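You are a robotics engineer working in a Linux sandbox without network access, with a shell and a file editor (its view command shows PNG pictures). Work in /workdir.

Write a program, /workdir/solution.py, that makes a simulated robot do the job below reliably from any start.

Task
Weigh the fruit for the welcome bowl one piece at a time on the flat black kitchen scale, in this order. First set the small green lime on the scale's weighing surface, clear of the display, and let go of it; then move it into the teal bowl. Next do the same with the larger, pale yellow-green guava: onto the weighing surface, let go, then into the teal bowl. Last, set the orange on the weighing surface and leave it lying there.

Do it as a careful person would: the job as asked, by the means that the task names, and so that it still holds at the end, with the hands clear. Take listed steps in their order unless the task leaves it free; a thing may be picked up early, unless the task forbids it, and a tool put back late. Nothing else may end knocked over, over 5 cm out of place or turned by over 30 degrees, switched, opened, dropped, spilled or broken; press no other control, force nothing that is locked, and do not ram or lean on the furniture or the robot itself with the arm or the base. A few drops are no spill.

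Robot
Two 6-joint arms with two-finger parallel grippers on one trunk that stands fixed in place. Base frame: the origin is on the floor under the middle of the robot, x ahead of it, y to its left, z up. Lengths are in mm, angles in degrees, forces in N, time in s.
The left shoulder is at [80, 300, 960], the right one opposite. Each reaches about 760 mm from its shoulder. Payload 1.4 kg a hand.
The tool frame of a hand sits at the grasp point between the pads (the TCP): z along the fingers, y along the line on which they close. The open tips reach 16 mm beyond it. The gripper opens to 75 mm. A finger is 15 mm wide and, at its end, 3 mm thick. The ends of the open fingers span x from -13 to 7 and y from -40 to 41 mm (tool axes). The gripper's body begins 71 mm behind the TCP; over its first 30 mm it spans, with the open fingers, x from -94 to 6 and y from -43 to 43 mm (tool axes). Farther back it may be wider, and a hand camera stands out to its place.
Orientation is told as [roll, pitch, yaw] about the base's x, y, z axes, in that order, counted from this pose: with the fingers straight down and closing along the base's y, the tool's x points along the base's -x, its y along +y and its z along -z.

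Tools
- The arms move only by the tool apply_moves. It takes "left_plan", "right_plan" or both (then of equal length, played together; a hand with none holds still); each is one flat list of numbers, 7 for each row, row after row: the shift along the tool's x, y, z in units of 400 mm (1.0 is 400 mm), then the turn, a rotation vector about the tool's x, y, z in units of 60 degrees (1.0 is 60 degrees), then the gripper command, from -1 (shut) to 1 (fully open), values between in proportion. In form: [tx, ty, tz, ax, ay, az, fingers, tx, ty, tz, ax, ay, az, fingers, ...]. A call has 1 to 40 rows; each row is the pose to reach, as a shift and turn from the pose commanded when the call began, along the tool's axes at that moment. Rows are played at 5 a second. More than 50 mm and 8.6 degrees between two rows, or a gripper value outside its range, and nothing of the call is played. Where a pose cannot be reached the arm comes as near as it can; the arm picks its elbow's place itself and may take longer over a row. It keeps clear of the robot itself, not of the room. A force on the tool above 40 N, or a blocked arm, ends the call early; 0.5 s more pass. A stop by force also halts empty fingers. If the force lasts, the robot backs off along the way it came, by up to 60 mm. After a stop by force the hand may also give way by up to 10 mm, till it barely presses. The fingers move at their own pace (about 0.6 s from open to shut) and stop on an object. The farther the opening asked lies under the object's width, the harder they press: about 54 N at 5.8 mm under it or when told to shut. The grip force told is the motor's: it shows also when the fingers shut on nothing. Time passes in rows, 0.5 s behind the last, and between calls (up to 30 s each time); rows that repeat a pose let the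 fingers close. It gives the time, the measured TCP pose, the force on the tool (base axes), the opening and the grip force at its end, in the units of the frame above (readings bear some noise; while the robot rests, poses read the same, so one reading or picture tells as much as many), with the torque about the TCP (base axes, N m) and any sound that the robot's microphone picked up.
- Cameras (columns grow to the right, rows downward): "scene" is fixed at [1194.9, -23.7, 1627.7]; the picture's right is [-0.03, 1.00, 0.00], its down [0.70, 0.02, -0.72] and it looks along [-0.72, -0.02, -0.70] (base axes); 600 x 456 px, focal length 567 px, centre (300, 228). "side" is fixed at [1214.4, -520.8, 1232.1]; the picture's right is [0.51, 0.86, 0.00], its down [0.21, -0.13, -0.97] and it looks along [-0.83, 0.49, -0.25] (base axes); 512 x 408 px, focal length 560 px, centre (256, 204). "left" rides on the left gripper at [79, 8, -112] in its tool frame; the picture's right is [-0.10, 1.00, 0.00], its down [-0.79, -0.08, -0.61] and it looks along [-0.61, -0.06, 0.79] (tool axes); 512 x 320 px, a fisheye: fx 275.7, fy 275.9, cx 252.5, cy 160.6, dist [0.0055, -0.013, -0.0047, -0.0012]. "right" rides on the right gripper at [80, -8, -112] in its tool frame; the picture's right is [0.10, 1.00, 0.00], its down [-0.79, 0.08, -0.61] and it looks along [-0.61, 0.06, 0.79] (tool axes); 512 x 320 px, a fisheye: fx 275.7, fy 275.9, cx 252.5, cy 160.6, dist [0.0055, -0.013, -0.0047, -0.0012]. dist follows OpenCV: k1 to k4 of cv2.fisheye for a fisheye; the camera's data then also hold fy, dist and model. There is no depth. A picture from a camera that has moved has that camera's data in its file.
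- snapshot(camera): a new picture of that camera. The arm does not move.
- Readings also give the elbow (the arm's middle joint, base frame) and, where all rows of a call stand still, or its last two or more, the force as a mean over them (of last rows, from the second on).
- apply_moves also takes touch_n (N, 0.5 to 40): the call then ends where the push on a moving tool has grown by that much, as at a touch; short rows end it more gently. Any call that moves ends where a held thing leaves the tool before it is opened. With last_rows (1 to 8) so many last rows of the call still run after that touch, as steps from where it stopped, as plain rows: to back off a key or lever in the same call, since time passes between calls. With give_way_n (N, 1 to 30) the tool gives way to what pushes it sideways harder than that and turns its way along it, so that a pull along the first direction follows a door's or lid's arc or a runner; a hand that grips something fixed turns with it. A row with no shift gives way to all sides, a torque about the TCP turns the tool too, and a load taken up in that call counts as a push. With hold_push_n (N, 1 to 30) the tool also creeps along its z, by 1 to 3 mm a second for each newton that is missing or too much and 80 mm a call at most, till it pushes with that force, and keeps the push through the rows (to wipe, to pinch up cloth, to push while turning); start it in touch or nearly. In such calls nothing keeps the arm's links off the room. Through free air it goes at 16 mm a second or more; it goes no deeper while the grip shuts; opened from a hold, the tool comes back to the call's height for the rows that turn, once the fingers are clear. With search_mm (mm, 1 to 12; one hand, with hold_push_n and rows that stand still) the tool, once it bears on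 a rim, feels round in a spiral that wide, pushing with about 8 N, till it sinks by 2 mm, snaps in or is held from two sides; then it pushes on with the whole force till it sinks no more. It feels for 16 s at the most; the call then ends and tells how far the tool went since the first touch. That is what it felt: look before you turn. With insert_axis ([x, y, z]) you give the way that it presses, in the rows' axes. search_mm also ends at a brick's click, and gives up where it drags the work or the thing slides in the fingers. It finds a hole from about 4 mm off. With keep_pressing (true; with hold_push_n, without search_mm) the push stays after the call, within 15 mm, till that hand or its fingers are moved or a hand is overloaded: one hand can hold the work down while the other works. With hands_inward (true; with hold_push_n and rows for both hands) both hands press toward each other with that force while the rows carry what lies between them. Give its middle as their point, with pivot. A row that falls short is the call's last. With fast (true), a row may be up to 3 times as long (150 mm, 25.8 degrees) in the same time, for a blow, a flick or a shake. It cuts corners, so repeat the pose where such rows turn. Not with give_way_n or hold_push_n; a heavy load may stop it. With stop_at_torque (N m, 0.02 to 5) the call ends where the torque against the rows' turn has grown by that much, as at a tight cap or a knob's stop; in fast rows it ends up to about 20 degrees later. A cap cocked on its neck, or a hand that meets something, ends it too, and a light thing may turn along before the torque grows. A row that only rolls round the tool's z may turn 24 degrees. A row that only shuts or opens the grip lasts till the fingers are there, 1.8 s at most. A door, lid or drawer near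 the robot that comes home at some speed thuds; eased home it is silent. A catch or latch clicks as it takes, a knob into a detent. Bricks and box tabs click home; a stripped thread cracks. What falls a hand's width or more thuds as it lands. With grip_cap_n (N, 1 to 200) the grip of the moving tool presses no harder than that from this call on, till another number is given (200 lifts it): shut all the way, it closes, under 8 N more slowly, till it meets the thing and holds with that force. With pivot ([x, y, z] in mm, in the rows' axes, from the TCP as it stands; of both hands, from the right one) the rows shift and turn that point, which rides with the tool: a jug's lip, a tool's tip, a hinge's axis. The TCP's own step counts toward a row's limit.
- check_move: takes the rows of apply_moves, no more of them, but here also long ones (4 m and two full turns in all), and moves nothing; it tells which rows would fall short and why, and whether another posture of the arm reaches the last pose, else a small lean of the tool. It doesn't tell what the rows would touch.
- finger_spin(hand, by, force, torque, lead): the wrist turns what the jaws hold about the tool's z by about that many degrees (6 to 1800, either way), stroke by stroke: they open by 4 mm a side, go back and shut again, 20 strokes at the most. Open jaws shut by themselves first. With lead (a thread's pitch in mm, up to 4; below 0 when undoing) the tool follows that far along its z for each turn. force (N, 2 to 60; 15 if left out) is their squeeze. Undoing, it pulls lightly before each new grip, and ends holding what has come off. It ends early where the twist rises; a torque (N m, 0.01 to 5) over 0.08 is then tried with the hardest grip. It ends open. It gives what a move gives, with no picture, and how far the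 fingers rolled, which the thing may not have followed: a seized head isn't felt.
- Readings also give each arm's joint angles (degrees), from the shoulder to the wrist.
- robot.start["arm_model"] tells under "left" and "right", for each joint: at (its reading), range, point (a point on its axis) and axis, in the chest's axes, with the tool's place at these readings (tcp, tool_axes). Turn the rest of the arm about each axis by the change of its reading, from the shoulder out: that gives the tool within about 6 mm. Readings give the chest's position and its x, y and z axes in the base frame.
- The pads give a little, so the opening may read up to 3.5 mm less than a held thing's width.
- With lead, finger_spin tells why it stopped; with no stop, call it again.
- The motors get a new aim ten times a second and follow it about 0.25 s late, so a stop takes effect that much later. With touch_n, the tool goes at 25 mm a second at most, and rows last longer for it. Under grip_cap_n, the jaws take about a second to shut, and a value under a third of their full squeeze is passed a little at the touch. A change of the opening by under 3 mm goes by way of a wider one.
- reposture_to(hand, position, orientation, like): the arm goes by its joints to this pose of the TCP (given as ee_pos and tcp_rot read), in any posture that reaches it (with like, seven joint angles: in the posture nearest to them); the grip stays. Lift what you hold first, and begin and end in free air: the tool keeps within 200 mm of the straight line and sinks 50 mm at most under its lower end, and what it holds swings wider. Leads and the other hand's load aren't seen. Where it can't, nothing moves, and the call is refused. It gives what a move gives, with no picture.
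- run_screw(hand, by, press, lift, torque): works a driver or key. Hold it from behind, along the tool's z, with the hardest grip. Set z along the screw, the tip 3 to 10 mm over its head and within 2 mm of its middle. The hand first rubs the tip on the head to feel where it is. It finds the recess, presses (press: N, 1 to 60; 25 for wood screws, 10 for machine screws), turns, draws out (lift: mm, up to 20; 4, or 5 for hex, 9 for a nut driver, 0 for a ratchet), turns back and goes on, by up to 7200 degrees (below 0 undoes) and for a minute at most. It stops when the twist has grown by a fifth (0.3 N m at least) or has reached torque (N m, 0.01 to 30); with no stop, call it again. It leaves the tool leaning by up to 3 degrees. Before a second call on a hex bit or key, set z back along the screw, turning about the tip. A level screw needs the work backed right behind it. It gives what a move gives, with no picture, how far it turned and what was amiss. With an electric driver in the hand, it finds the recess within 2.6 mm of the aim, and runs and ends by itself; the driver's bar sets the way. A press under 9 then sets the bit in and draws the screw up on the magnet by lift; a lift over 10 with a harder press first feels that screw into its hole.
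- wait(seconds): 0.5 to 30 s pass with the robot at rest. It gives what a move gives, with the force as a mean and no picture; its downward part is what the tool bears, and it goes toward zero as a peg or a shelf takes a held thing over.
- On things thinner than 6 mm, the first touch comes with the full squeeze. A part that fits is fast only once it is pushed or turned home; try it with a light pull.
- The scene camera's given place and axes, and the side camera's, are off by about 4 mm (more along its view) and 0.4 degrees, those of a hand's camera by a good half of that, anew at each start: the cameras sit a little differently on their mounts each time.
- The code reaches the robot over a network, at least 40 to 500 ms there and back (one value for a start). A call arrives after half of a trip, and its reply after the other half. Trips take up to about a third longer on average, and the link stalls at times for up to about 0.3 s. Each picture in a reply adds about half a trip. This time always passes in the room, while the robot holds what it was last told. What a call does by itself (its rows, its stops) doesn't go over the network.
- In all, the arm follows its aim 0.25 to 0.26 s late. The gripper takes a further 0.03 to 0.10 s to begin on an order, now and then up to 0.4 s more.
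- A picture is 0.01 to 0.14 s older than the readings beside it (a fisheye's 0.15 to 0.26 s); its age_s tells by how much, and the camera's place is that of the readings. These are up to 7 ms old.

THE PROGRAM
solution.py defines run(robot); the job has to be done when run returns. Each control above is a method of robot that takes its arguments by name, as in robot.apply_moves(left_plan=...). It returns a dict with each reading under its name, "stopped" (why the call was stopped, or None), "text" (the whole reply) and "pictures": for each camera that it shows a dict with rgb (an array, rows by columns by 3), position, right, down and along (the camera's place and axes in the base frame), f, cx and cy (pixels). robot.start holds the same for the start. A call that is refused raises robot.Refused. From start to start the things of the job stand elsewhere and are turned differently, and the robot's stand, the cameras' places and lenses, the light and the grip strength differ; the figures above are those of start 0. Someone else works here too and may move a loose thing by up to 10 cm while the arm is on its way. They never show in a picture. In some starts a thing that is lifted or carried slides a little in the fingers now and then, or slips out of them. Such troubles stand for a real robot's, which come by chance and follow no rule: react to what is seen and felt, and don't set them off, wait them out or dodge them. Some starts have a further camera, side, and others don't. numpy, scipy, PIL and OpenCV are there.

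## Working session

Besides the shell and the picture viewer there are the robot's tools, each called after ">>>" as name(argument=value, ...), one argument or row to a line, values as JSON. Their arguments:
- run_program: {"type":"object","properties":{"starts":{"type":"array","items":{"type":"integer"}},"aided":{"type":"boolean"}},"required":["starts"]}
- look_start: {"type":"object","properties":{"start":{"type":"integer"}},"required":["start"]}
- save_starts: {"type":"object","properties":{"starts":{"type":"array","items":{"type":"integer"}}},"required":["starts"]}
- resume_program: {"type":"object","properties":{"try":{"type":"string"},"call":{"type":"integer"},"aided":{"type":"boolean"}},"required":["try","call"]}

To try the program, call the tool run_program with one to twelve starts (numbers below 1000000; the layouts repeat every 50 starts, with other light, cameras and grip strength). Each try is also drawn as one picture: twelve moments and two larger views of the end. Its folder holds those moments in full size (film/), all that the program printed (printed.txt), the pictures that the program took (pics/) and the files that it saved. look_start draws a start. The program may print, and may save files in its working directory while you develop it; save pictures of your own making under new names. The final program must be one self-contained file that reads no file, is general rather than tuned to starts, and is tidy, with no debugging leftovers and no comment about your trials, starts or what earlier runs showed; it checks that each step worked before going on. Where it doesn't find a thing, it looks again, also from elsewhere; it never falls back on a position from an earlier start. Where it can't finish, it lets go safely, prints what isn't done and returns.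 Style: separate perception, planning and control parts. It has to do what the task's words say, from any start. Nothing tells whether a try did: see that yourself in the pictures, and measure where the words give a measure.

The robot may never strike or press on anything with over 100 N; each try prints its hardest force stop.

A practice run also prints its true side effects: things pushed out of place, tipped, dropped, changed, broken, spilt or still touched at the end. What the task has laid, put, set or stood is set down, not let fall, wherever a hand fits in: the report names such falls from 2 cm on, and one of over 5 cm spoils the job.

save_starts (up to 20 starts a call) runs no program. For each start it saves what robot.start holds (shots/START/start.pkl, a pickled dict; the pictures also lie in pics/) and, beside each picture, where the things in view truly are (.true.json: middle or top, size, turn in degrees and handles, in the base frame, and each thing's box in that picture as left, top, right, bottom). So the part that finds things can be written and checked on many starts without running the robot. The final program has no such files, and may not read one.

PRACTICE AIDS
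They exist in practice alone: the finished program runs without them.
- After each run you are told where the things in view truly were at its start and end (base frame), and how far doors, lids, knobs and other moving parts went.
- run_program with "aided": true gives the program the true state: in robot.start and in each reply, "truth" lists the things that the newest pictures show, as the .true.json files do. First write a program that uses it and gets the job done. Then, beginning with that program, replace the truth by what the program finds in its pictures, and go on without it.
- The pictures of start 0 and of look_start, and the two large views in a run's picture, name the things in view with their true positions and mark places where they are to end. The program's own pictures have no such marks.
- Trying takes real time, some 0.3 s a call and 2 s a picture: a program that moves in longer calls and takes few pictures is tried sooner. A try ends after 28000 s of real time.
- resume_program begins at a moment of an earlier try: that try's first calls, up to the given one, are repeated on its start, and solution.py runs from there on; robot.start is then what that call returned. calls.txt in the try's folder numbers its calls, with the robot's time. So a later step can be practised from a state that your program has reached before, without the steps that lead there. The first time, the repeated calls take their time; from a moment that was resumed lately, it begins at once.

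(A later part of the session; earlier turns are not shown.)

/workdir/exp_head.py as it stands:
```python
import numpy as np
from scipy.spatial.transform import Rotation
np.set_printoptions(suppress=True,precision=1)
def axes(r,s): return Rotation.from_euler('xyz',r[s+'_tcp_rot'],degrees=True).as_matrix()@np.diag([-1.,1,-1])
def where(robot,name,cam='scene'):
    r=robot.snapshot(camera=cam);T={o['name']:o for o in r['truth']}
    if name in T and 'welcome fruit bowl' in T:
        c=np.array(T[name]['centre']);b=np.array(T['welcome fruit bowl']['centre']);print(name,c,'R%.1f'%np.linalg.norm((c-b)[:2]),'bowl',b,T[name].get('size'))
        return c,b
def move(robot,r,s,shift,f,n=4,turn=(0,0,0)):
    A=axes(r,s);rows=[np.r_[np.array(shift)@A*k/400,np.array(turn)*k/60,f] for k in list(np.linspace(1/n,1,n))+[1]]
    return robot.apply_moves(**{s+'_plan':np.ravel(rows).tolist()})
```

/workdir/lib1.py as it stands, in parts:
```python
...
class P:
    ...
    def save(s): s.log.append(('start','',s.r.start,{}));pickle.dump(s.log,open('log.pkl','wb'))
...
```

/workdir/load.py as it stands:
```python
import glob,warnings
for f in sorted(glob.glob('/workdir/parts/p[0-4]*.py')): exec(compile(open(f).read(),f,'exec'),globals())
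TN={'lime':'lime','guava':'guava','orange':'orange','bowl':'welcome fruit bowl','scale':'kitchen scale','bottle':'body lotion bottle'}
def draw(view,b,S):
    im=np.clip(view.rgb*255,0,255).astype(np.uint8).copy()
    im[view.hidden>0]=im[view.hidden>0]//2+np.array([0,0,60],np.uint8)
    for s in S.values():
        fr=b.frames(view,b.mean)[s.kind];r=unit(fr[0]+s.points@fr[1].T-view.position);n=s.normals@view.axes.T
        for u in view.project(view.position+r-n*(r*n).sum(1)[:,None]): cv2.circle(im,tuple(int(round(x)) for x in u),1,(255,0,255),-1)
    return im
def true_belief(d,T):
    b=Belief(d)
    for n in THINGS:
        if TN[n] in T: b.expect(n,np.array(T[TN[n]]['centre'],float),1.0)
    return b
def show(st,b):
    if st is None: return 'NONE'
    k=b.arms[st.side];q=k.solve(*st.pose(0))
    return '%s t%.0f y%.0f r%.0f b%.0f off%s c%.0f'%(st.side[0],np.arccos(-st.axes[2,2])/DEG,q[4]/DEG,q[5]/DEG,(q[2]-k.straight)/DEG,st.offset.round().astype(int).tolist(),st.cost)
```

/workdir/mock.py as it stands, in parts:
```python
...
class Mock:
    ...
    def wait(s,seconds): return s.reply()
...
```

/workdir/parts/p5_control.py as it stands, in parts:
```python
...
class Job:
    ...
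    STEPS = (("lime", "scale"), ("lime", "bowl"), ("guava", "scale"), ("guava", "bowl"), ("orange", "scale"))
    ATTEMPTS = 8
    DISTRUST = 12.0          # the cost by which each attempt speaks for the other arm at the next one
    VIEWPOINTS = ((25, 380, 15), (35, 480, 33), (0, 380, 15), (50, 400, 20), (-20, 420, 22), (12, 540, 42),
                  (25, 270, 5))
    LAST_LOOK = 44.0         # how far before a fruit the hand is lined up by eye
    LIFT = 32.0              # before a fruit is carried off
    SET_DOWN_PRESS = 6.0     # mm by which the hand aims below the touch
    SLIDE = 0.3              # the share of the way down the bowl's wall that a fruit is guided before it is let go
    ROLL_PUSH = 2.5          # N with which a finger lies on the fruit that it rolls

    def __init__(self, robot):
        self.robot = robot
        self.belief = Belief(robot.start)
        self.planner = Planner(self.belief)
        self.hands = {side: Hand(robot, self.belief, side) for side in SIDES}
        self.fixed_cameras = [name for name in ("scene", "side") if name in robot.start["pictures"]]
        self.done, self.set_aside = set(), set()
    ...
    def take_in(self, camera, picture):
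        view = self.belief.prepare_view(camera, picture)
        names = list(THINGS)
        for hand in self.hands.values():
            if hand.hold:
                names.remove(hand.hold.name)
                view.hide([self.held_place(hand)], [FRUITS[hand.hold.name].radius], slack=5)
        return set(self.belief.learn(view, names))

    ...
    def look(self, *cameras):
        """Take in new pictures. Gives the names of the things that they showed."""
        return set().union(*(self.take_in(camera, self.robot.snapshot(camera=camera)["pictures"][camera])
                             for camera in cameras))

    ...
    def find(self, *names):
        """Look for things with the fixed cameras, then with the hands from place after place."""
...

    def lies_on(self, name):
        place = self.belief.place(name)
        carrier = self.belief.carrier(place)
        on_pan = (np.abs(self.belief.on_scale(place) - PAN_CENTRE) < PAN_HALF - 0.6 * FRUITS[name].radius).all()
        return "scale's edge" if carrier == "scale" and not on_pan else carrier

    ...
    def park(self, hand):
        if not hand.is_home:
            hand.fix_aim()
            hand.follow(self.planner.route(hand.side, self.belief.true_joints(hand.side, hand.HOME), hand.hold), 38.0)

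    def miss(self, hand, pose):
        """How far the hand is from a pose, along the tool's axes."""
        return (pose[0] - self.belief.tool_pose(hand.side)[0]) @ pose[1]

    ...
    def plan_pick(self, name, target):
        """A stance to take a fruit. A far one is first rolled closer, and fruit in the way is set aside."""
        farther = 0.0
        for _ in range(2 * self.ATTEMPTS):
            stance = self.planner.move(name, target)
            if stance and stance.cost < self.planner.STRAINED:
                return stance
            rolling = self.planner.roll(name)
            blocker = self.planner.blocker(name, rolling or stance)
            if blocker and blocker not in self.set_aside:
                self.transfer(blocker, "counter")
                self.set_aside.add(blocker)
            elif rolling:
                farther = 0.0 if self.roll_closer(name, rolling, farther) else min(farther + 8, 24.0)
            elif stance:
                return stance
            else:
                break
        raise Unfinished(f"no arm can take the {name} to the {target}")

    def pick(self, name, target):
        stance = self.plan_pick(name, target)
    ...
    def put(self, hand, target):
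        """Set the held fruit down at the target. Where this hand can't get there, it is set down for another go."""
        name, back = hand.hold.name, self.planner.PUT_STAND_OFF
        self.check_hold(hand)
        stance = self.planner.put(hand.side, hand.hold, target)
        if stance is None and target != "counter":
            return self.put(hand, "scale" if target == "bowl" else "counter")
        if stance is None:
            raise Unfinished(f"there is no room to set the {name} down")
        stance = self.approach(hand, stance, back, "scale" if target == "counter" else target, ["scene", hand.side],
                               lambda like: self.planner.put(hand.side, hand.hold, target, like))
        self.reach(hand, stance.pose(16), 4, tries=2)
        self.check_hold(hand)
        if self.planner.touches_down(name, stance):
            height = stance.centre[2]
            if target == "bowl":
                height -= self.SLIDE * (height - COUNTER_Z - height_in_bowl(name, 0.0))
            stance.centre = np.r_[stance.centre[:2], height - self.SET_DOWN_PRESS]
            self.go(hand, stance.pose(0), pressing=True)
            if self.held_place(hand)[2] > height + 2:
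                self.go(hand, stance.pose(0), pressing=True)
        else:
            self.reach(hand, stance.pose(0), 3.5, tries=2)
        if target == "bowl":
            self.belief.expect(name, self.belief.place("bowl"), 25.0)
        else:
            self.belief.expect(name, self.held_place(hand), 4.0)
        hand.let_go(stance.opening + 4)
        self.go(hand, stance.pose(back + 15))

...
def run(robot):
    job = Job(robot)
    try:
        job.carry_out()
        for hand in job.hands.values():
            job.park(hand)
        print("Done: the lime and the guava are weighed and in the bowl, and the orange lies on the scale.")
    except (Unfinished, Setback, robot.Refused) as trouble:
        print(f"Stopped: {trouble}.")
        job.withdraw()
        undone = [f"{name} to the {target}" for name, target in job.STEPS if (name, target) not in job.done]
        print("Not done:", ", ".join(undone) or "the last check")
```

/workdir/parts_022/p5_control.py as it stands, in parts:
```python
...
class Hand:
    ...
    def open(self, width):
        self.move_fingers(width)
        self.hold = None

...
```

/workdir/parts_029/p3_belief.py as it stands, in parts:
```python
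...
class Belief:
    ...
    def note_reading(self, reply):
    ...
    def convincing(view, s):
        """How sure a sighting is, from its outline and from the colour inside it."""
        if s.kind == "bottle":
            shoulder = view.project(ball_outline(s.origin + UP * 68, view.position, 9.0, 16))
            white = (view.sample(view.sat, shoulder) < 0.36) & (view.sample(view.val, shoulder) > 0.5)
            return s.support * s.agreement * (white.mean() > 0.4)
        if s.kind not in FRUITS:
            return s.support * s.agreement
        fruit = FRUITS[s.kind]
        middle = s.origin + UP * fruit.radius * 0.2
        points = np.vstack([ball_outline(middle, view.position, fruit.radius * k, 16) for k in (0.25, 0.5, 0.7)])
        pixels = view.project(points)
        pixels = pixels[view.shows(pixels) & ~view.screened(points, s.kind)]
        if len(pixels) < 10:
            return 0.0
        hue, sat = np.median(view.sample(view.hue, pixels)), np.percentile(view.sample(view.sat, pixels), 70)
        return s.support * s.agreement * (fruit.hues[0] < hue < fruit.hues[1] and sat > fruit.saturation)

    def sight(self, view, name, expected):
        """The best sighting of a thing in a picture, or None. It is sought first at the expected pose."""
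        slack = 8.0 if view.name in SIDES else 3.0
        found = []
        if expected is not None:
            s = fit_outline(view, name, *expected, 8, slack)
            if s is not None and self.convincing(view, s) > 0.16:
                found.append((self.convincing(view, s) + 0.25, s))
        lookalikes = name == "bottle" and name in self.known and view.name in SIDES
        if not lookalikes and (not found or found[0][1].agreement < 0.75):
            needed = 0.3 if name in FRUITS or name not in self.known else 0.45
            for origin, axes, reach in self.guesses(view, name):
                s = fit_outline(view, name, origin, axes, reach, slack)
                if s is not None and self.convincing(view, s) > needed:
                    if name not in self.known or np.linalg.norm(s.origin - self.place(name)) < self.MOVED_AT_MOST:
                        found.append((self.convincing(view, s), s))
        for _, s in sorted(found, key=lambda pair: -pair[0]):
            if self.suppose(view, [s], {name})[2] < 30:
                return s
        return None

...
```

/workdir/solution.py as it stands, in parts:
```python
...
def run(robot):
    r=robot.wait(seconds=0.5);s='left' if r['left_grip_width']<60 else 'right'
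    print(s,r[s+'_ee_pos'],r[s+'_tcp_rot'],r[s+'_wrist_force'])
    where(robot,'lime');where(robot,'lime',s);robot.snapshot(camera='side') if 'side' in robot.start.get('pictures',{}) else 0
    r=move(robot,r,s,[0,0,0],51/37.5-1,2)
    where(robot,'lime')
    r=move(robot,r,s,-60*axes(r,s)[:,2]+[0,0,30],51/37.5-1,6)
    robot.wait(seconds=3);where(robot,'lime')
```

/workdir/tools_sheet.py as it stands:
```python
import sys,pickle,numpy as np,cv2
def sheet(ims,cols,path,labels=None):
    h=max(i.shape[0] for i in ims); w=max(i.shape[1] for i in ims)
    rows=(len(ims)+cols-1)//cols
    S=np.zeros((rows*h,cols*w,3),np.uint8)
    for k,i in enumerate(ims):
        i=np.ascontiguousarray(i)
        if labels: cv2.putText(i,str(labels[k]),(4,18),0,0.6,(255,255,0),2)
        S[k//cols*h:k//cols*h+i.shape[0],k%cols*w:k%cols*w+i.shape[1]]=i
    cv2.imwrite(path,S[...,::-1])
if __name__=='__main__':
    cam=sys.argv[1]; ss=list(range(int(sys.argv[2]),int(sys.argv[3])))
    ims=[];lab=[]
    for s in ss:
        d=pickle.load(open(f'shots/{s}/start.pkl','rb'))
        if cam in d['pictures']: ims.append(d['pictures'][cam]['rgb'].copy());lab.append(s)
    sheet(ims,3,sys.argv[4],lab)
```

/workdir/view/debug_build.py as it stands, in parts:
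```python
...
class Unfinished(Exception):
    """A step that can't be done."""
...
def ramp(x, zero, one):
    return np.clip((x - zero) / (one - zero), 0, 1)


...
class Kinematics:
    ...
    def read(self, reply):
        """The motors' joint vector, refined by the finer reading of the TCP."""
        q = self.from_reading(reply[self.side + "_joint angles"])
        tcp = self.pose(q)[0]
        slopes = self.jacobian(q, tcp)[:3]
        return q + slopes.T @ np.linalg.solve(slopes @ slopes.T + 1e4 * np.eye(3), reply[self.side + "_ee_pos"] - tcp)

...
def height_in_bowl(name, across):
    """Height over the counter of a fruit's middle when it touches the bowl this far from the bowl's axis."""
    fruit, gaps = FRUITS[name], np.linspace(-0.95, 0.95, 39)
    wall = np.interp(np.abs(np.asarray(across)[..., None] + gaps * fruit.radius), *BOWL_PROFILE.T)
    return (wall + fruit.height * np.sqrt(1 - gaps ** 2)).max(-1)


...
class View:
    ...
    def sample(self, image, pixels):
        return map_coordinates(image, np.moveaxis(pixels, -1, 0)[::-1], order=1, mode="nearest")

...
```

>>> resume_program(
  try="035_start46",
  call=50,
  aided=true,
)

```text
start 46: the program ran to its end; ended at 130 s after 8 calls; force stops 0; side effects: gift lime is still touched; gift bowl is still touched; picture: runs/036_start46/film.png
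truly, at the start (base frame, mm): lime middle [540.0, 169.0, 893.0], turned 8.0 degrees; kitchen scale pan top [521.0, -38.0, 893.0], turned 180.0 degrees; welcome fruit bowl middle [721.0, -20.0, 906.0], turned -10.0 degrees; guava middle [828.0, -216.0, 904.0], turned -161.0 degrees; orange middle [506.0, -290.0, 909.0], turned 89.0 degrees; kitchen scale tare button middle [466.0, 66.0, 894.0], slid to -0.0 (shut 0.0, open 2.0); body lotion bottle middle [620.0, 180.0, 930.0], turned 75.0 degrees; kitchen scale middle [521.0, -20.0, 884.0], turned 180.0 degrees; rose wine bottle middle [648.0, -522.0, 1036.0], turned 122.0 degrees; gift basket middle [721.0, 400.0, 897.0], turned 94.0 degrees
truly, at the end (base frame, mm): lime middle [665.0, -61.0, 929.0], turned -21.0 degrees; kitchen scale pan top [521.0, -38.0, 893.0], turned -180.0 degrees; welcome fruit bowl middle [721.0, -20.0, 906.0], turned -10.0 degrees; guava middle [828.0, -216.0, 904.0], turned -161.0 degrees; orange middle [506.0, -290.0, 909.0], turned 89.0 degrees; kitchen scale middle [521.0, -20.0, 884.0], turned -180.0 degrees; kitchen scale tare button middle [466.0, 66.0, 894.0], slid to -0.0 (shut 0.0, open 2.0); body lotion bottle middle [620.0, 180.0, 930.0], turned 75.0 degrees; wrapped aloe gift soap middle [816.0, 220.0, 885.0], turned 160.0 degrees; gadget top drawer middle [651.0, -54.0, 590.0], slid to 0.0 (shut 0.0, open 425.0)
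truly, parts that move: kitchen scale tare button slides from 0 (shut) to 2 (open) mm: -0 at the start, -0 to -0 on the way, -0 at the end; gadget top drawer slides from 0 (shut) to 425 (open) mm: 0 at the start, 0 to 0 on the way, 0 at the end; bowl drawer slides from 0 (shut) to 425 (open) mm: 0 at the start, 0 to 0 on the way, 0 at the end
left [307.9, 300.7, 995.1] [0.7, 0.5, 0.2] [1.9, -0.3, -0.3]
lime [665. -61. 929.] R69.4 bowl [721. -20. 906.] [48.0, 46.0, 44.0]
lime [665. -61. 929.] R69.4 bowl [721. -20. 906.] [48.0, 46.0, 44.0]
lime [665. -61. 929.] R69.4 bowl [721. -20. 906.] [48.0, 46.0, 44.0]
lime [665. -61. 929.] R69.4 bowl [721. -20. 906.] [48.0, 46.0, 44.0]
```

```bash
cd /workdir; sed -i "s/s='left' if r\['left_grip_width'\]<60 else 'right'/s='right'/" solution.py; grep -n "s='right'" solution.py
```

```text
14:    r=robot.wait(seconds=0.5);s='right'
```

>>> resume_program(
  try="035_start46",
  call=50,
  aided=true,
)

```text
start 46: the program ran to its end; ended at 131 s after 8 calls; force stops 0; side effects: none; picture: runs/037_start46/film.png
truly, at the start (base frame, mm): lime middle [540.0, 169.0, 893.0], turned 8.0 degrees; kitchen scale pan top [521.0, -38.0, 893.0], turned 180.0 degrees; welcome fruit bowl middle [721.0, -20.0, 906.0], turned -10.0 degrees; guava middle [828.0, -216.0, 904.0], turned -161.0 degrees; orange middle [506.0, -290.0, 909.0], turned 89.0 degrees; kitchen scale tare button middle [466.0, 66.0, 894.0], slid to -0.0 (shut 0.0, open 2.0); body lotion bottle middle [620.0, 180.0, 930.0], turned 75.0 degrees; kitchen scale middle [521.0, -20.0, 884.0], turned 180.0 degrees; rose wine bottle middle [648.0, -522.0, 1036.0], turned 122.0 degrees; gift basket middle [721.0, 400.0, 897.0], turned 94.0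 degrees
truly, at the end (base frame, mm): lime middle [713.0, -50.0, 900.0], turned -167.0 degrees; kitchen scale pan top [521.0, -38.0, 893.0], turned -180.0 degrees; welcome fruit bowl middle [711.0, -24.0, 906.0], turned -10.0 degrees; guava middle [828.0, -216.0, 904.0], turned -161.0 degrees; orange middle [506.0, -290.0, 909.0], turned 89.0 degrees; kitchen scale middle [521.0, -20.0, 884.0], turned -180.0 degrees; kitchen scale tare button middle [466.0, 66.0, 894.0], slid to -0.0 (shut 0.0, open 2.0); body lotion bottle middle [620.0, 180.0, 930.0], turned 75.0 degrees; wrapped aloe gift soap middle [816.0, 220.0, 885.0], turned 160.0 degrees; gadget top drawer middle [651.0, -54.0, 590.0], slid to 0.0 (shut 0.0, open 425.0); rose wine bottle middle [648.0, -522.0, 1036.0], turned 122.0 degrees; gift basket middle [721.0, 400.0, 897.0], turned 94.0 degrees
truly, parts that move: kitchen scale tare button slides from 0 (shut) to 2 (open) mm: -0 at the start, -0 to -0 on the way, -0 at the end; gadget top drawer slides from 0 (shut) to 425 (open) mm: 0 at the start, 0 to 0 on the way, 0 at the end
right [669.7, -66.8, 924.8] [-11.0, -50.2, 33.7] [-4.8, -1.3, 1.4]
lime [665. -61. 929.] R69.4 bowl [721. -20. 906.] [48.0, 46.0, 44.0]
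lime [665. -61. 929.] R69.4 bowl [721. -20. 906.] [48.0, 46.0, 44.0]
lime [722. -47. 900.] R26.0 bowl [721. -21. 906.] [48.0, 46.0, 44.0]
lime [713. -50. 900.] R26.1 bowl [711. -24. 906.] [48.0, 46.0, 44.0]
```

```bash
cd /workdir; grep -rl "let fall" runs 2>/dev/null | head; for r in 23048 41015 48 42005; do echo $r; grep -A12 "== put bowl" runs/035_start$r/log.txt | head -13 | grep -E "STANCE|PRESS|open" | cut -c1-150; done
```

```text
23048
 100.0  STANCE right at [670.6 -15.7 938.7] tilt56 yaw-3 roll5 bend29 off[-1.3  0.   2.7] way[-0.3 -0.2  0.9] c56
 106.1    #49 moved 35 miss [ -7.6  -2.6 -15.6] lag [-0.  -1.  -1.  -1.1 -0.  -0.3] w42.0 PRESS
 107.7    #50 moved 18 miss [ -8.5  -3.2 -14.4] lag [-0.1 -1.  -0.7 -2.1  0.  -0.4] w42.0 PRESS
 109.5   #52 open 50.9
41015
 108.0  STANCE right at [ 674.5 -100.3  939.9] tilt49 yaw1 roll1 bend29 off[-0.8 -0.   4.8] way[-0.4 -0.1  0.9] c49
 115.9    #50 moved 36 miss [ -6.8  -2.1 -14.7] lag [ 0.1 -1.6 -0.5 -1.2 -0.2 -0.1] w42.1 PRESS
 117.7    #51 moved 16 miss [ -8.   -3.3 -14.1] lag [ 0.1 -1.2 -0.6 -2.3 -0.2  0.2] w42.1 PRESS
 119.8   #53 open 51.1
48
  91.8  STANCE right at [670.7 -17.6 935.4] tilt56 yaw-2 roll5 bend30 off[ 2.3 -0.   5. ] way[-0.3 -0.2  0.9] c44
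  99.3    #49 moved 35 miss [ -6.5  -2.9 -18.2] lag [ 0.  -1.3 -0.5 -2.2 -0.1  0.5] w42.4 PRESS
 100.7    #50 moved 20 miss [ -7.4  -3.1 -16.9] lag [ 0.  -1.  -0.5 -2.3 -0.1  0.2] w42.4 PRESS
 102.2   #52 open 51.2
42005
 104.1  STANCE right at [677.  -44.6 943.1] tilt54 yaw0 roll0 bend25 off[-1.5 -0.   2.7] way[-0.4 -0.2  0.9] c57
 110.6    #49 moved 34 miss [ -6.8  -2.3 -11.7] lag [ 0.1 -0.8 -0.4 -1.  -0.1  0.1] w41.8 PRESS
 112.2    #50 moved 14 miss [-8.5 -4.2 -9.5] lag [ 0.  -0.4 -0.3 -2.3 -0.2 -0.1] w41.8 PRESS
 114.2   #52 open 50.5
```

>>> resume_program(
  try="035_start41015",
  call=52,
  aided=true,
)

```text
start 41015: the program ran to its end; ended at 127 s after 8 calls; force stops 0; side effects: lime was let fall 3 cm into its place; picture: runs/038_start41015/film.png
truly, at the start (base frame, mm): lime middle [505.0, 267.0, 893.0], turned 39.0 degrees; kitchen scale pan top [500.0, -56.0, 893.0], turned 180.0 degrees; welcome fruit bowl middle [747.0, -80.0, 906.0], turned 158.0 degrees; guava middle [670.0, -259.0, 904.0], turned -170.0 degrees; orange middle [554.0, -276.0, 909.0], turned -115.0 degrees; kitchen scale tare button middle [445.0, 48.0, 894.0], slid to -0.0 (shut 0.0, open 2.0); kitchen scale middle [500.0, -38.0, 884.0], turned 180.0 degrees; body lotion bottle middle [620.0, 130.0, 930.0], turned 75.0 degrees; gift basket middle [700.0, 382.0, 897.0], turned 94.0 degrees; coffee bag middle [620.0, 592.0, 937.0], turned 75.0 degrees; bowl drawer middle [665.0, 412.0, 640.0], slid to 0.0 (shut 0.0, open 425.0)
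truly, at the end (base frame, mm): lime middle [790.0, -88.0, 903.0], turned -33.0 degrees; kitchen scale pan top [500.0, -56.0, 893.0], turned -180.0 degrees; welcome fruit bowl middle [742.0, -83.0, 906.0], turned 156.0 degrees; guava middle [670.0, -259.0, 904.0], turned -170.0 degrees; orange middle [554.0, -276.0, 909.0], turned -115.0 degrees; kitchen scale middle [500.0, -38.0, 884.0], turned -180.0 degrees; body lotion bottle middle [620.0, 130.0, 930.0], turned 75.0 degrees; kitchen scale tare button middle [445.0, 48.0, 894.0], slid to -0.0 (shut 0.0, open 2.0); wrapped aloe gift soap middle [795.0, 202.0, 885.0], turned 160.0 degrees; gadget top drawer middle [651.0, -104.0, 590.0], slid to 0.0 (shut 0.0, open 425.0); gift basket middle [700.0, 382.0, 897.0], turned 94.0 degrees; coffee bag middle [620.0, 592.0, 937.0], turned 75.0 degrees
truly, parts that move: kitchen scale tare button slides from 0 (shut) to 2 (open) mm: -0 at the start, -0 to -0 on the way, -0 at the end; bowl drawer slides from 0 (shut) to 425 (open) mm: 0 at the start, 0 to 0 on the way, 0 at the end; gadget top drawer slides from 0 (shut) to 425 (open) mm: 0 at the start, 0 to 0 on the way, 0 at the end
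right [679.1, -102.2, 924.6] [0.1, -50.2, 14.3] [-1.2, -0.4, 3.2]
lime [ 679. -100.  938.] R70.9 bowl [747. -80. 906.] [48.0, 46.0, 44.0]
lime [ 679. -100.  938.] R70.9 bowl [747. -80. 906.] [48.0, 46.0, 44.0]
lime [795. -85. 903.] R48.2 bowl [747. -81. 906.] [48.0, 46.0, 44.0]
lime [790. -88. 903.] R48.3 bowl [742. -83. 906.] [48.0, 46.0, 44.0]
```

```bash
cd /workdir; ls runs/038_start41015/pics | tail -14; python3 - <<'E'
from PIL import Image
import glob,json,numpy as np
fs=sorted(glob.glob('runs/038_start41015/pics/*.png'))
print(fs)
E
```

```text
068_scene.json
068_scene.png
070_scene.json
070_scene.png
071_right.json
071_right.png
073_scene.json
073_scene.png
077_scene.json
077_scene.png
['runs/038_start41015/pics/068_scene.png', 'runs/038_start41015/pics/070_scene.png', 'runs/038_start41015/pics/071_right.png', 'runs/038_start41015/pics/073_scene.png', 'runs/038_start41015/pics/077_scene.png']
```

```bash
cd /workdir; python3 - <<'E'
from PIL import Image
import json,numpy as np
d='runs/038_start41015/pics/'
j=json.load(open(d+'070_scene.json'));p=np.array([679,-100,938.])-j['position']
u=300+j['f']*p@j['right']/(p@j['along']),228+j['f']*p@j['down']/(p@j['along'])
a=Image.open(d+'070_scene.png').crop((u[0]-50,u[1]-50,u[0]+70,u[1]+50)).resize((768,640),Image.BICUBIC)
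b=Image.open(d+'071_right.png').rotate(180).resize((1024,640),Image.BICUBIC)
o=Image.new('RGB',(1792,640));o.paste(a,(0,0));o.paste(b,(768,0));o.save('view/a.png')
E
```

```text
(no output)
```

View /workdir/view/a.png

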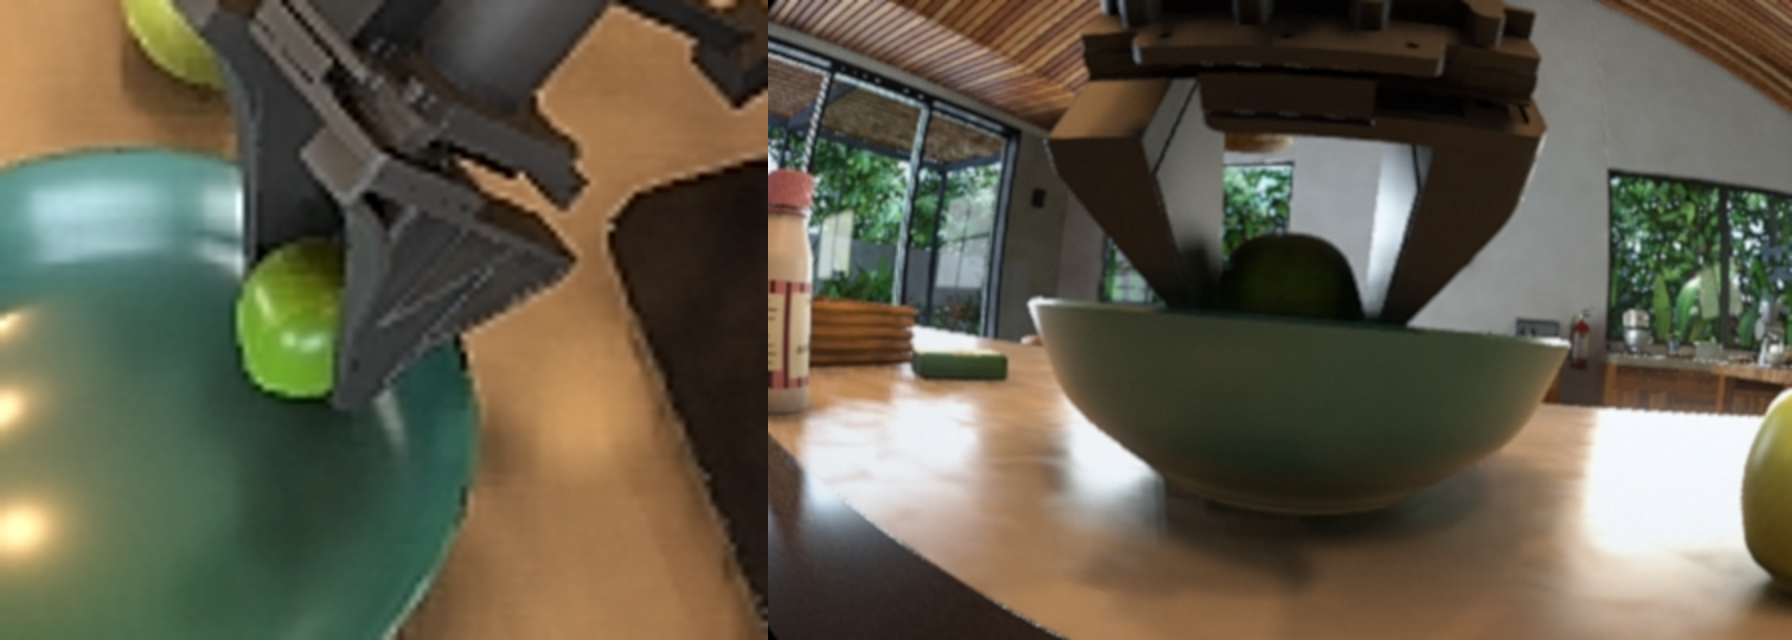

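```bash
cd /workdir; cat > mkexp.sh <<'X'
#!/bin/bash
# mkexp.sh "pre-code" width
cat exp_head.py > solution.py; cat >> solution.py <<E
def run(robot):
    r=robot.wait(seconds=0.5);s='right'
    c,b=where(robot,'lime');out=np.r_[(c-b)[:2],0];out/=np.linalg.norm(out);UP=np.array([0,0,1.])
    $1
    print(r[s+'_ee_pos'],r[s+'_tcp_rot'],r[s+'_wrist_force'],r[s+'_grip_width']);where(robot,'lime')
    r=move(robot,r,s,[0,0,0],$2/37.5-1,2)
    r=move(robot,r,s,-40*axes(r,s)[:,2]+[0,0,50],$2/37.5-1,6)
    robot.wait(seconds=3);where(robot,'lime')
E
X
chmod +x mkexp.sh; ./mkexp.sh "r=move(robot,r,s,8*out+10*UP,-1)" 51
```

```text
(no output)
```

>>> resume_program(
  try="035_start41015",
  call=52,
  aided=true,
)

```text
start 41015: the program ran to its end; ended at 128 s after 8 calls; force stops 0; side effects: lime was let fall 3 cm into its place; picture: runs/039_start41015/film.png
truly, at the start (base frame, mm): lime middle [505.0, 267.0, 893.0], turned 39.0 degrees; kitchen scale pan top [500.0, -56.0, 893.0], turned 180.0 degrees; welcome fruit bowl middle [747.0, -80.0, 906.0], turned 158.0 degrees; guava middle [670.0, -259.0, 904.0], turned -170.0 degrees; orange middle [554.0, -276.0, 909.0], turned -115.0 degrees; kitchen scale tare button middle [445.0, 48.0, 894.0], slid to -0.0 (shut 0.0, open 2.0); kitchen scale middle [500.0, -38.0, 884.0], turned 180.0 degrees; body lotion bottle middle [620.0, 130.0, 930.0], turned 75.0 degrees; gift basket middle [700.0, 382.0, 897.0], turned 94.0 degrees; coffee bag middle [620.0, 592.0, 937.0], turned 75.0 degrees; bowl drawer middle [665.0, 412.0, 640.0], slid to 0.0 (shut 0.0, open 425.0)
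truly, at the end (base frame, mm): lime middle [792.0, -69.0, 903.0], turned -7.0 degrees; kitchen scale pan top [500.0, -56.0, 893.0], turned -180.0 degrees; welcome fruit bowl middle [743.0, -82.0, 906.0], turned 156.0 degrees; guava middle [670.0, -259.0, 904.0], turned -170.0 degrees; orange middle [554.0, -276.0, 909.0], turned -115.0 degrees; kitchen scale middle [500.0, -38.0, 884.0], turned -180.0 degrees; body lotion bottle middle [620.0, 130.0, 930.0], turned 75.0 degrees; kitchen scale tare button middle [445.0, 48.0, 894.0], slid to -0.0 (shut 0.0, open 2.0); wrapped aloe gift soap middle [795.0, 202.0, 885.0], turned 160.0 degrees; gadget top drawer middle [651.0, -104.0, 590.0], slid to 0.0 (shut 0.0, open 425.0); gift basket middle [700.0, 382.0, 897.0], turned 94.0 degrees; coffee bag middle [620.0, 592.0, 937.0], turned 75.0 degrees
truly, parts that move: kitchen scale tare button slides from 0 (shut) to 2 (open) mm: -0 at the start, -0 to -0 on the way, -0 at the end; bowl drawer slides from 0 (shut) to 425 (open) mm: 0 at the start, 0 to 0 on the way, 0 at the end; gadget top drawer slides from 0 (shut) to 425 (open) mm: 0 at the start, 0 to 0 on the way, 0 at the end
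lime [ 679. -100.  938.] R70.9 bowl [747. -80. 906.] [48.0, 46.0, 44.0]
[678.6, -102.6, 924.9] [0.1, -50.7, 14.2] [13.4, 4.9, 2.0] 41.4
lime [ 679. -101.  938.] R71.2 bowl [747. -80. 906.] [48.0, 46.0, 44.0]
lime [792. -69. 903.] R50.7 bowl [743. -82. 906.] [48.0, 46.0, 44.0]
```

```bash
cd /workdir; ./mkexp.sh "r=move(robot,r,s,0*out,45/37.5-1,3);print(r[s+'_grip_width']);where(robot,'lime');r=move(robot,r,s,0*out,48.2/37.5-1,3)" 52; sed -i 's/-40\*axes(r,s)\[:,2\]+\[0,0,50\]/-20*axes(r,s)[:,2]+[0,0,60]/' solution.py mkexp.sh
```

```text
(no output)
```

>>> resume_program(
  try="035_start41015",
  call=52,
  aided=true,
)

```text
start 41015: the program ran to its end; ended at 131 s after 10 calls; force stops 0; side effects: lime was let fall 3 cm into its place; picture: runs/040_start41015/film.png
truly, at the start (base frame, mm): lime middle [505.0, 267.0, 893.0], turned 39.0 degrees; kitchen scale pan top [500.0, -56.0, 893.0], turned 180.0 degrees; welcome fruit bowl middle [747.0, -80.0, 906.0], turned 158.0 degrees; guava middle [670.0, -259.0, 904.0], turned -170.0 degrees; orange middle [554.0, -276.0, 909.0], turned -115.0 degrees; kitchen scale tare button middle [445.0, 48.0, 894.0], slid to -0.0 (shut 0.0, open 2.0); kitchen scale middle [500.0, -38.0, 884.0], turned 180.0 degrees; body lotion bottle middle [620.0, 130.0, 930.0], turned 75.0 degrees; gift basket middle [700.0, 382.0, 897.0], turned 94.0 degrees; coffee bag middle [620.0, 592.0, 937.0], turned 75.0 degrees; bowl drawer middle [665.0, 412.0, 640.0], slid to 0.0 (shut 0.0, open 425.0)
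truly, at the end (base frame, mm): lime middle [790.0, -84.0, 903.0], turned -34.0 degrees; kitchen scale pan top [500.0, -56.0, 893.0], turned -180.0 degrees; welcome fruit bowl middle [745.0, -81.0, 906.0], turned 156.0 degrees; guava middle [670.0, -259.0, 904.0], turned -170.0 degrees; orange middle [554.0, -276.0, 909.0], turned -115.0 degrees; kitchen scale middle [500.0, -38.0, 884.0], turned -180.0 degrees; body lotion bottle middle [620.0, 130.0, 930.0], turned 75.0 degrees; kitchen scale tare button middle [445.0, 48.0, 894.0], slid to -0.0 (shut 0.0, open 2.0); wrapped aloe gift soap middle [795.0, 202.0, 885.0], turned 160.0 degrees; gadget top drawer middle [651.0, -104.0, 590.0], slid to 0.0 (shut 0.0, open 425.0); gift basket middle [700.0, 382.0, 897.0], turned 94.0 degrees; coffee bag middle [620.0, 592.0, 937.0], turned 75.0 degrees
truly, parts that move: kitchen scale tare button slides from 0 (shut) to 2 (open) mm: -0 at the start, -0 to -0 on the way, -0 at the end; bowl drawer slides from 0 (shut) to 425 (open) mm: 0 at the start, 0 to 0 on the way, 0 at the end; gadget top drawer slides from 0 (shut) to 425 (open) mm: 0 at the start, 0 to 0 on the way, 0 at the end
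lime [ 679. -100.  938.] R70.9 bowl [747. -80. 906.] [48.0, 46.0, 44.0]
44.8
lime [792. -83. 903.] R46.0 bowl [746. -81. 906.] [48.0, 46.0, 44.0]
[679.6, -103.1, 924.8] [-0.6, -49.9, 14.6] [-1.8, -0.6, 1.9] 48.8
lime [792. -83. 903.] R46.0 bowl [746. -81. 906.] [48.0, 46.0, 44.0]
lime [790. -84. 903.] R45.1 bowl [745. -81. 906.] [48.0, 46.0, 44.0]
```

```bash
cd /workdir; ./mkexp.sh "r=move(robot,r,s,-10*out,-1,4);where(robot,'lime');r=move(robot,r,s,-5*out-5*UP,-1,4);where(robot,'lime');r=move(robot,r,s,-2*out-5*UP,-1,4)" 51
```

```text
(no output)
```

>>> resume_program(
  try="035_start41015",
  call=52,
  aided=true,
)

```text
start 41015: the program ran to its end; ended at 133 s after 12 calls; force stops 0; side effects: gift bowl is still touched; lime was let fall 2 cm into its place; picture: runs/041_start41015/film.png
truly, at the start (base frame, mm): lime middle [505.0, 267.0, 893.0], turned 39.0 degrees; kitchen scale pan top [500.0, -56.0, 893.0], turned 180.0 degrees; welcome fruit bowl middle [747.0, -80.0, 906.0], turned 158.0 degrees; guava middle [670.0, -259.0, 904.0], turned -170.0 degrees; orange middle [554.0, -276.0, 909.0], turned -115.0 degrees; kitchen scale tare button middle [445.0, 48.0, 894.0], slid to -0.0 (shut 0.0, open 2.0); kitchen scale middle [500.0, -38.0, 884.0], turned 180.0 degrees; body lotion bottle middle [620.0, 130.0, 930.0], turned 75.0 degrees; gift basket middle [700.0, 382.0, 897.0], turned 94.0 degrees; coffee bag middle [620.0, 592.0, 937.0], turned 75.0 degrees; bowl drawer middle [665.0, 412.0, 640.0], slid to 0.0 (shut 0.0, open 425.0)
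truly, at the end (base frame, mm): lime middle [782.0, -69.0, 901.0], turned -45.0 degrees; kitchen scale pan top [500.0, -56.0, 893.0], turned -180.0 degrees; welcome fruit bowl middle [746.0, -81.0, 906.0], turned 155.0 degrees; guava middle [670.0, -259.0, 904.0], turned -170.0 degrees; orange middle [554.0, -276.0, 909.0], turned -115.0 degrees; kitchen scale middle [500.0, -38.0, 884.0], turned -180.0 degrees; body lotion bottle middle [620.0, 130.0, 930.0], turned 75.0 degrees; kitchen scale tare button middle [445.0, 48.0, 894.0], slid to -0.0 (shut 0.0, open 2.0); wrapped aloe gift soap middle [795.0, 202.0, 885.0], turned 160.0 degrees; gadget top drawer middle [651.0, -104.0, 590.0], slid to 0.0 (shut 0.0, open 425.0); gift basket middle [700.0, 382.0, 897.0], turned 94.0 degrees; coffee bag middle [620.0, 592.0, 937.0], turned 75.0 degrees
truly, parts that move: kitchen scale tare button slides from 0 (shut) to 2 (open) mm: -0 at the start, -0 to -0 on the way, -0 at the end; bowl drawer slides from 0 (shut) to 425 (open) mm: 0 at the start, 0 to 0 on the way, 0 at the end; gadget top drawer slides from 0 (shut) to 425 (open) mm: 0 at the start, 0 to 0 on the way, 0 at the end
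lime [ 679. -100.  938.] R70.9 bowl [747. -80. 906.] [48.0, 46.0, 44.0]
lime [685. -99. 934.] R64.8 bowl [747. -80. 906.] [48.0, 46.0, 44.0]
lime [689. -98. 931.] R60.7 bowl [747. -80. 906.] [48.0, 46.0, 44.0]
[692.2, -98.2, 918.1] [0.0, -50.0, 14.3] [-5.4, -1.4, 2.6] 41.4
lime [690. -98. 930.] R59.8 bowl [747. -80. 906.] [48.0, 46.0, 44.0]
lime [782. -69. 901.] R37.9 bowl [746. -81. 906.] [48.0, 46.0, 44.0]
```

```bash
cd /workdir; cp -r parts parts_035; python3 - <<'E'
def sub(f,a,b):
    s=open(f).read();assert s.count(a)==1,(f,a);open(f,'w').write(s.replace(a,b))
B='parts/p3_belief.py';C='parts/p5_control.py'
sub(B,'''            white = (view.sample(view.sat, shoulder) < 0.36) & (view.sample(view.val, shoulder) > 0.5)
            return s.support * s.agreement * (white.mean() > 0.4)
''','''            return s.support * s.agreement * ramp(np.median(view.sample(view.val, shoulder)), 0.62, 0.74)
''')
sub(B,'''        """How sure a sighting is, from its outline and from the colour inside it."""''',
'''        """How sure a sighting is, from its outline and from the fruit's colour or the bottle's bright shoulder."""''')
sub(B,'''        slack = 8.0 if view.name in SIDES else 3.0
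        found = []
''','''        if name == "bottle" and name in self.known and view.name in SIDES:
            return None    # from close by, its cap is too unlike a ball
        slack = 8.0 if view.name in SIDES else 3.0
        found = []
''')
sub(B,'''        lookalikes = name == "bottle" and name in self.known and view.name in SIDES
        if not lookalikes and (not found or found[0][1].agreement < 0.75):
            needed = 0.3 if name in FRUITS or name not in self.known else 0.45
''','''        if not found or found[0][1].agreement < 0.75:
            needed = 0.75 if name == "bottle" else 0.3 if name in FRUITS or name not in self.known else 0.45
''')
sub(C,'''    SLIDE = 0.3              # the share of the way down the bowl's wall that a fruit is guided before it is let go
''','''    LONGEST_ROLL = 36.0      # a fruit that would roll farther down the bowl's wall is guided down to this height
''')
sub(C,'''                height -= self.SLIDE * (height - COUNTER_Z - height_in_bowl(name, 0.0))
''','''                height = min(height, COUNTER_Z + height_in_bowl(name, 0.0) + self.LONGEST_ROLL)
''')
sub(C,'''    def lies_on(self, name):
''','''    def find_anew(self, *names):
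        """Forget where all things are, and look for them with the hands out of the way."""
        self.park_both()
        self.belief.known.clear()
        self.look(*self.fixed_cameras)
        self.find(*names)

    def lies_on(self, name):
''')
sub(C,'''    def miss(self, hand, pose):
''','''    def park_both(self):
        for hand in self.hands.values():
            self.park(hand)

    def miss(self, hand, pose):
''')
sub(C,'''        for hand in self.hands.values():
            self.park(hand)
        for hand in (self.hands["right"]''','''        self.park_both()
        for hand in (self.hands["right"]''')
sub(C,'''        for hand in self.hands.values():
            self.park(hand)
        self.belief.note_reading(self.robot.wait(seconds=2.0))''','''        self.park_both()
        self.belief.note_reading(self.robot.wait(seconds=2.0))''')
sub(C,'''        for hand in job.hands.values():
            job.park(hand)
''','''        job.park_both()
''')
sub(C,'''        farther = 0.0
        for _ in range(2''','''        farther, looked_again = 0.0, False
        for _ in range(2''')
sub(C,'''            else:
                break
        raise Unfinished(f"no arm''','''            elif looked_again:
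                break
            else:
                self.find_anew(name, "scale", "bowl")
                looked_again = True
        raise Unfinished(f"no arm''')
E
./build.sh; python3 t_bot.py 035_start44038 620 180 | grep guess | cut -c1-150; cat t_fixed.py | head -40
```

```text
1787 lines
    guess [614.5 169.5 875. ] (array([614.2, 168.2, 875.3]), np.float64(1.0), np.float64(1.0), np.float64(1.0))
    guess [501.3 338.1 875. ] (array([499.8, 322.3, 876.4]), np.float64(0.42), np.float64(0.59), np.float64(0.25))
    guess [532.7 396.9 875. ] (array([514.6, 345.8, 875.2]), np.float64(0.75), np.float64(0.75), np.float64(0.56))
    guess [538.8 414.2 871. ] (array([519.9, 361.6, 869.7]), np.float64(0.71), np.float64(0.71), np.float64(0.5))
    guess [626.3 182.9 875. ] (array([634.9, 193.5, 870.3]), np.float64(1.0), np.float64(1.0), np.float64(1.0))
    guess [619.7 176.  877.8] (array([634.2, 192.9, 870.5]), np.float64(1.0), np.float64(1.0), np.float64(1.0))
    guess [628.5 181.4 875. ] (array([635.2, 182.9, 872.3]), np.float64(1.0), np.float64(1.0), np.float64(0.96))
    guess [623.6 180.  877. ] (array([634.1, 182.6, 872.7]), np.float64(1.0), np.float64(1.0), np.float64(0.97))
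    guess [525.2 161.  875. ] (array([533.9, 150.9, 866.1]), np.float64(0.54), np.float64(0.54), np.float64(0.0))
    guess [622.3 184.1 875. ] (array([621.9, 182.5, 875.4]), np.float64(1.0), np.float64(1.0), np.float64(1.0))
from load import *
from data import shot
import sys,time
from tools_sheet import sheet
E_=[];ims=[]
for s in range(35):
    d,T=shot(s)
    for cam in sys.argv[1:]:
        b=Belief(d);t=time.time()
        v=b.open_view(cam,d['pictures'][cam]);S=b.learn(v,THINGS)
        line=''
        for n in THINGS:
            if n not in S: line+=f' {n}:MISS';continue
            e=np.linalg.norm((b.place(n)-T[TN[n]]['centre'])[:2]);E_.append((n,e,b.convincing(v,S[n])))
            if e>22 or E_[-1][2]<.4: line+=f' {n}:{e:.0f}mm/{E_[-1][2]:.2f}'
        if 'scale' in S and abs((b.heading('scale')/DEG+180)%360-180)>3: line+=' yaw %.0f'%(b.heading('scale')/DEG)
        if line: print(s,cam,line,'%.1fs'%(time.time()-t));ims.append(draw(v,b,S));cv2.putText(ims[-1],f'{s} {cam}',(4,18),0,.6,(255,255,0),2)
for n in THINGS: print(n,np.percentile([e[1] for e in E_ if e[0]==n],[50,90,100]).round(1),np.percentile([e[2] for e in E_ if e[0]==n],[0,10,50]).round(2))
if ims: sheet(ims[:6],3,'view/a.png')
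```

```bash
cd /workdir; sed -i 's/open_view/prepare_view/; s/for s in range(35):/for s in sorted(int(x) for x in __import__("os").listdir("shots")):/' t_fixed.py; cat data.py
```

```text
import pickle,json,glob,numpy as np
def shot(s):
    d=pickle.load(open(f'shots/{s}/start.pkl','rb'));T={}
    for f in glob.glob(f'shots/{s}/pics/*.true.json'):
        for o in json.load(open(f))['things']: T[o['name']]=o
    return d,T
```

>>> save_starts(
  starts=[70135,81236,92337,13438,24539,35640,46741,57842,68943,79044,80145,91246,12347,23448,34549,45603,56711,67819,78927,89033],
)

```text
shots/70135: start.pkl, pics/000_scene.true.json, pics/000_right.true.json, pics/000_left.true.json, pics/000_side.true.json
shots/81236: start.pkl, pics/000_scene.true.json, pics/000_right.true.json, pics/000_left.true.json, pics/000_side.true.json
shots/92337: start.pkl, pics/000_scene.true.json, pics/000_right.true.json, pics/000_left.true.json, pics/000_side.true.json
shots/13438: start.pkl, pics/000_scene.true.json, pics/000_right.true.json, pics/000_left.true.json, pics/000_side.true.json
shots/24539: start.pkl, pics/000_scene.true.json, pics/000_right.true.json, pics/000_left.true.json, pics/000_side.true.json
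shots/35640: start.pkl, pics/000_scene.true.json, pics/000_right.true.json, pics/000_left.true.json, pics/000_side.true.json
shots/46741: start.pkl, pics/000_scene.true.json, pics/000_right.true.json, pics/000_left.true.json, pics/000_side.true.json
shots/57842: start.pkl, pics/000_scene.true.json, pics/000_right.true.json, pics/000_left.true.json, pics/000_side.true.json
shots/68943: start.pkl, pics/000_scene.true.json, pics/000_right.true.json, pics/000_left.true.json, pics/000_side.true.json
shots/79044: start.pkl, pics/000_scene.true.json, pics/000_right.true.json, pics/000_left.true.json, pics/000_side.true.json
shots/80145: start.pkl, pics/000_scene.true.json, pics/000_right.true.json, pics/000_left.true.json, pics/000_side.true.json
shots/91246: start.pkl, pics/000_scene.true.json, pics/000_right.true.json, pics/000_left.true.json, pics/000_side.true.json
shots/12347: start.pkl, pics/000_scene.true.json, pics/000_right.true.json, pics/000_left.true.json, pics/000_side.true.json
shots/23448: start.pkl, pics/000_scene.true.json, pics/000_right.true.json, pics/000_left.true.json, pics/000_side.true.json
shots/34549: start.pkl, pics/000_scene.true.json, pics/000_right.true.json, pics/000_left.true.json, pics/000_side.true.json
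shots/45603: start.pkl, pics/000_scene.true.json, pics/000_right.true.json, pics/000_left.true.json, pics/000_side.true.json
shots/56711: start.pkl, pics/000_scene.true.json, pics/000_right.true.json, pics/000_left.true.json, pics/000_side.true.json
shots/67819: start.pkl, pics/000_scene.true.json, pics/000_right.true.json, pics/000_left.true.json, pics/000_side.true.json
shots/78927: start.pkl, pics/000_scene.true.json, pics/000_right.true.json, pics/000_left.true.json, pics/000_side.true.json
shots/89033: start.pkl, pics/000_scene.true.json, pics/000_right.true.json, pics/000_left.true.json, pics/000_side.true.json
```

```bash
cd /workdir; OMP_NUM_THREADS=1 python3 t_fixed.py scene 2>&1 | tail -40
```

```text
7 scene  orange:MISS 0.8s
13 scene  lime:26mm/1.00 0.7s
14 scene  scale:25mm/0.58 lime:26mm/0.00 0.9s
15 scene  orange:MISS 0.8s
34 scene  lime:22mm/0.88 0.9s
34549 scene  guava:MISS 0.6s
35640 scene  orange:MISS 0.7s
80145 scene  lime:18mm/0.00 0.9s
89033 scene  orange:MISS 0.8s
scale [ 7.5 15.5 24.9] [0.41 0.46 0.74]
bowl [ 7.9 13.7 20.1] [0.84 0.92 1.  ]
bottle [ 7.9 13.3 20.4] [0.92 1.   1.  ]
lime [ 8.  18.8 25.7] [0.  0.8 1. ]
guava [ 7.3 11.7 16.9] [0.84 0.88 1.  ]
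orange [ 7.3 13.  19.9] [0.47 0.66 0.92]
```

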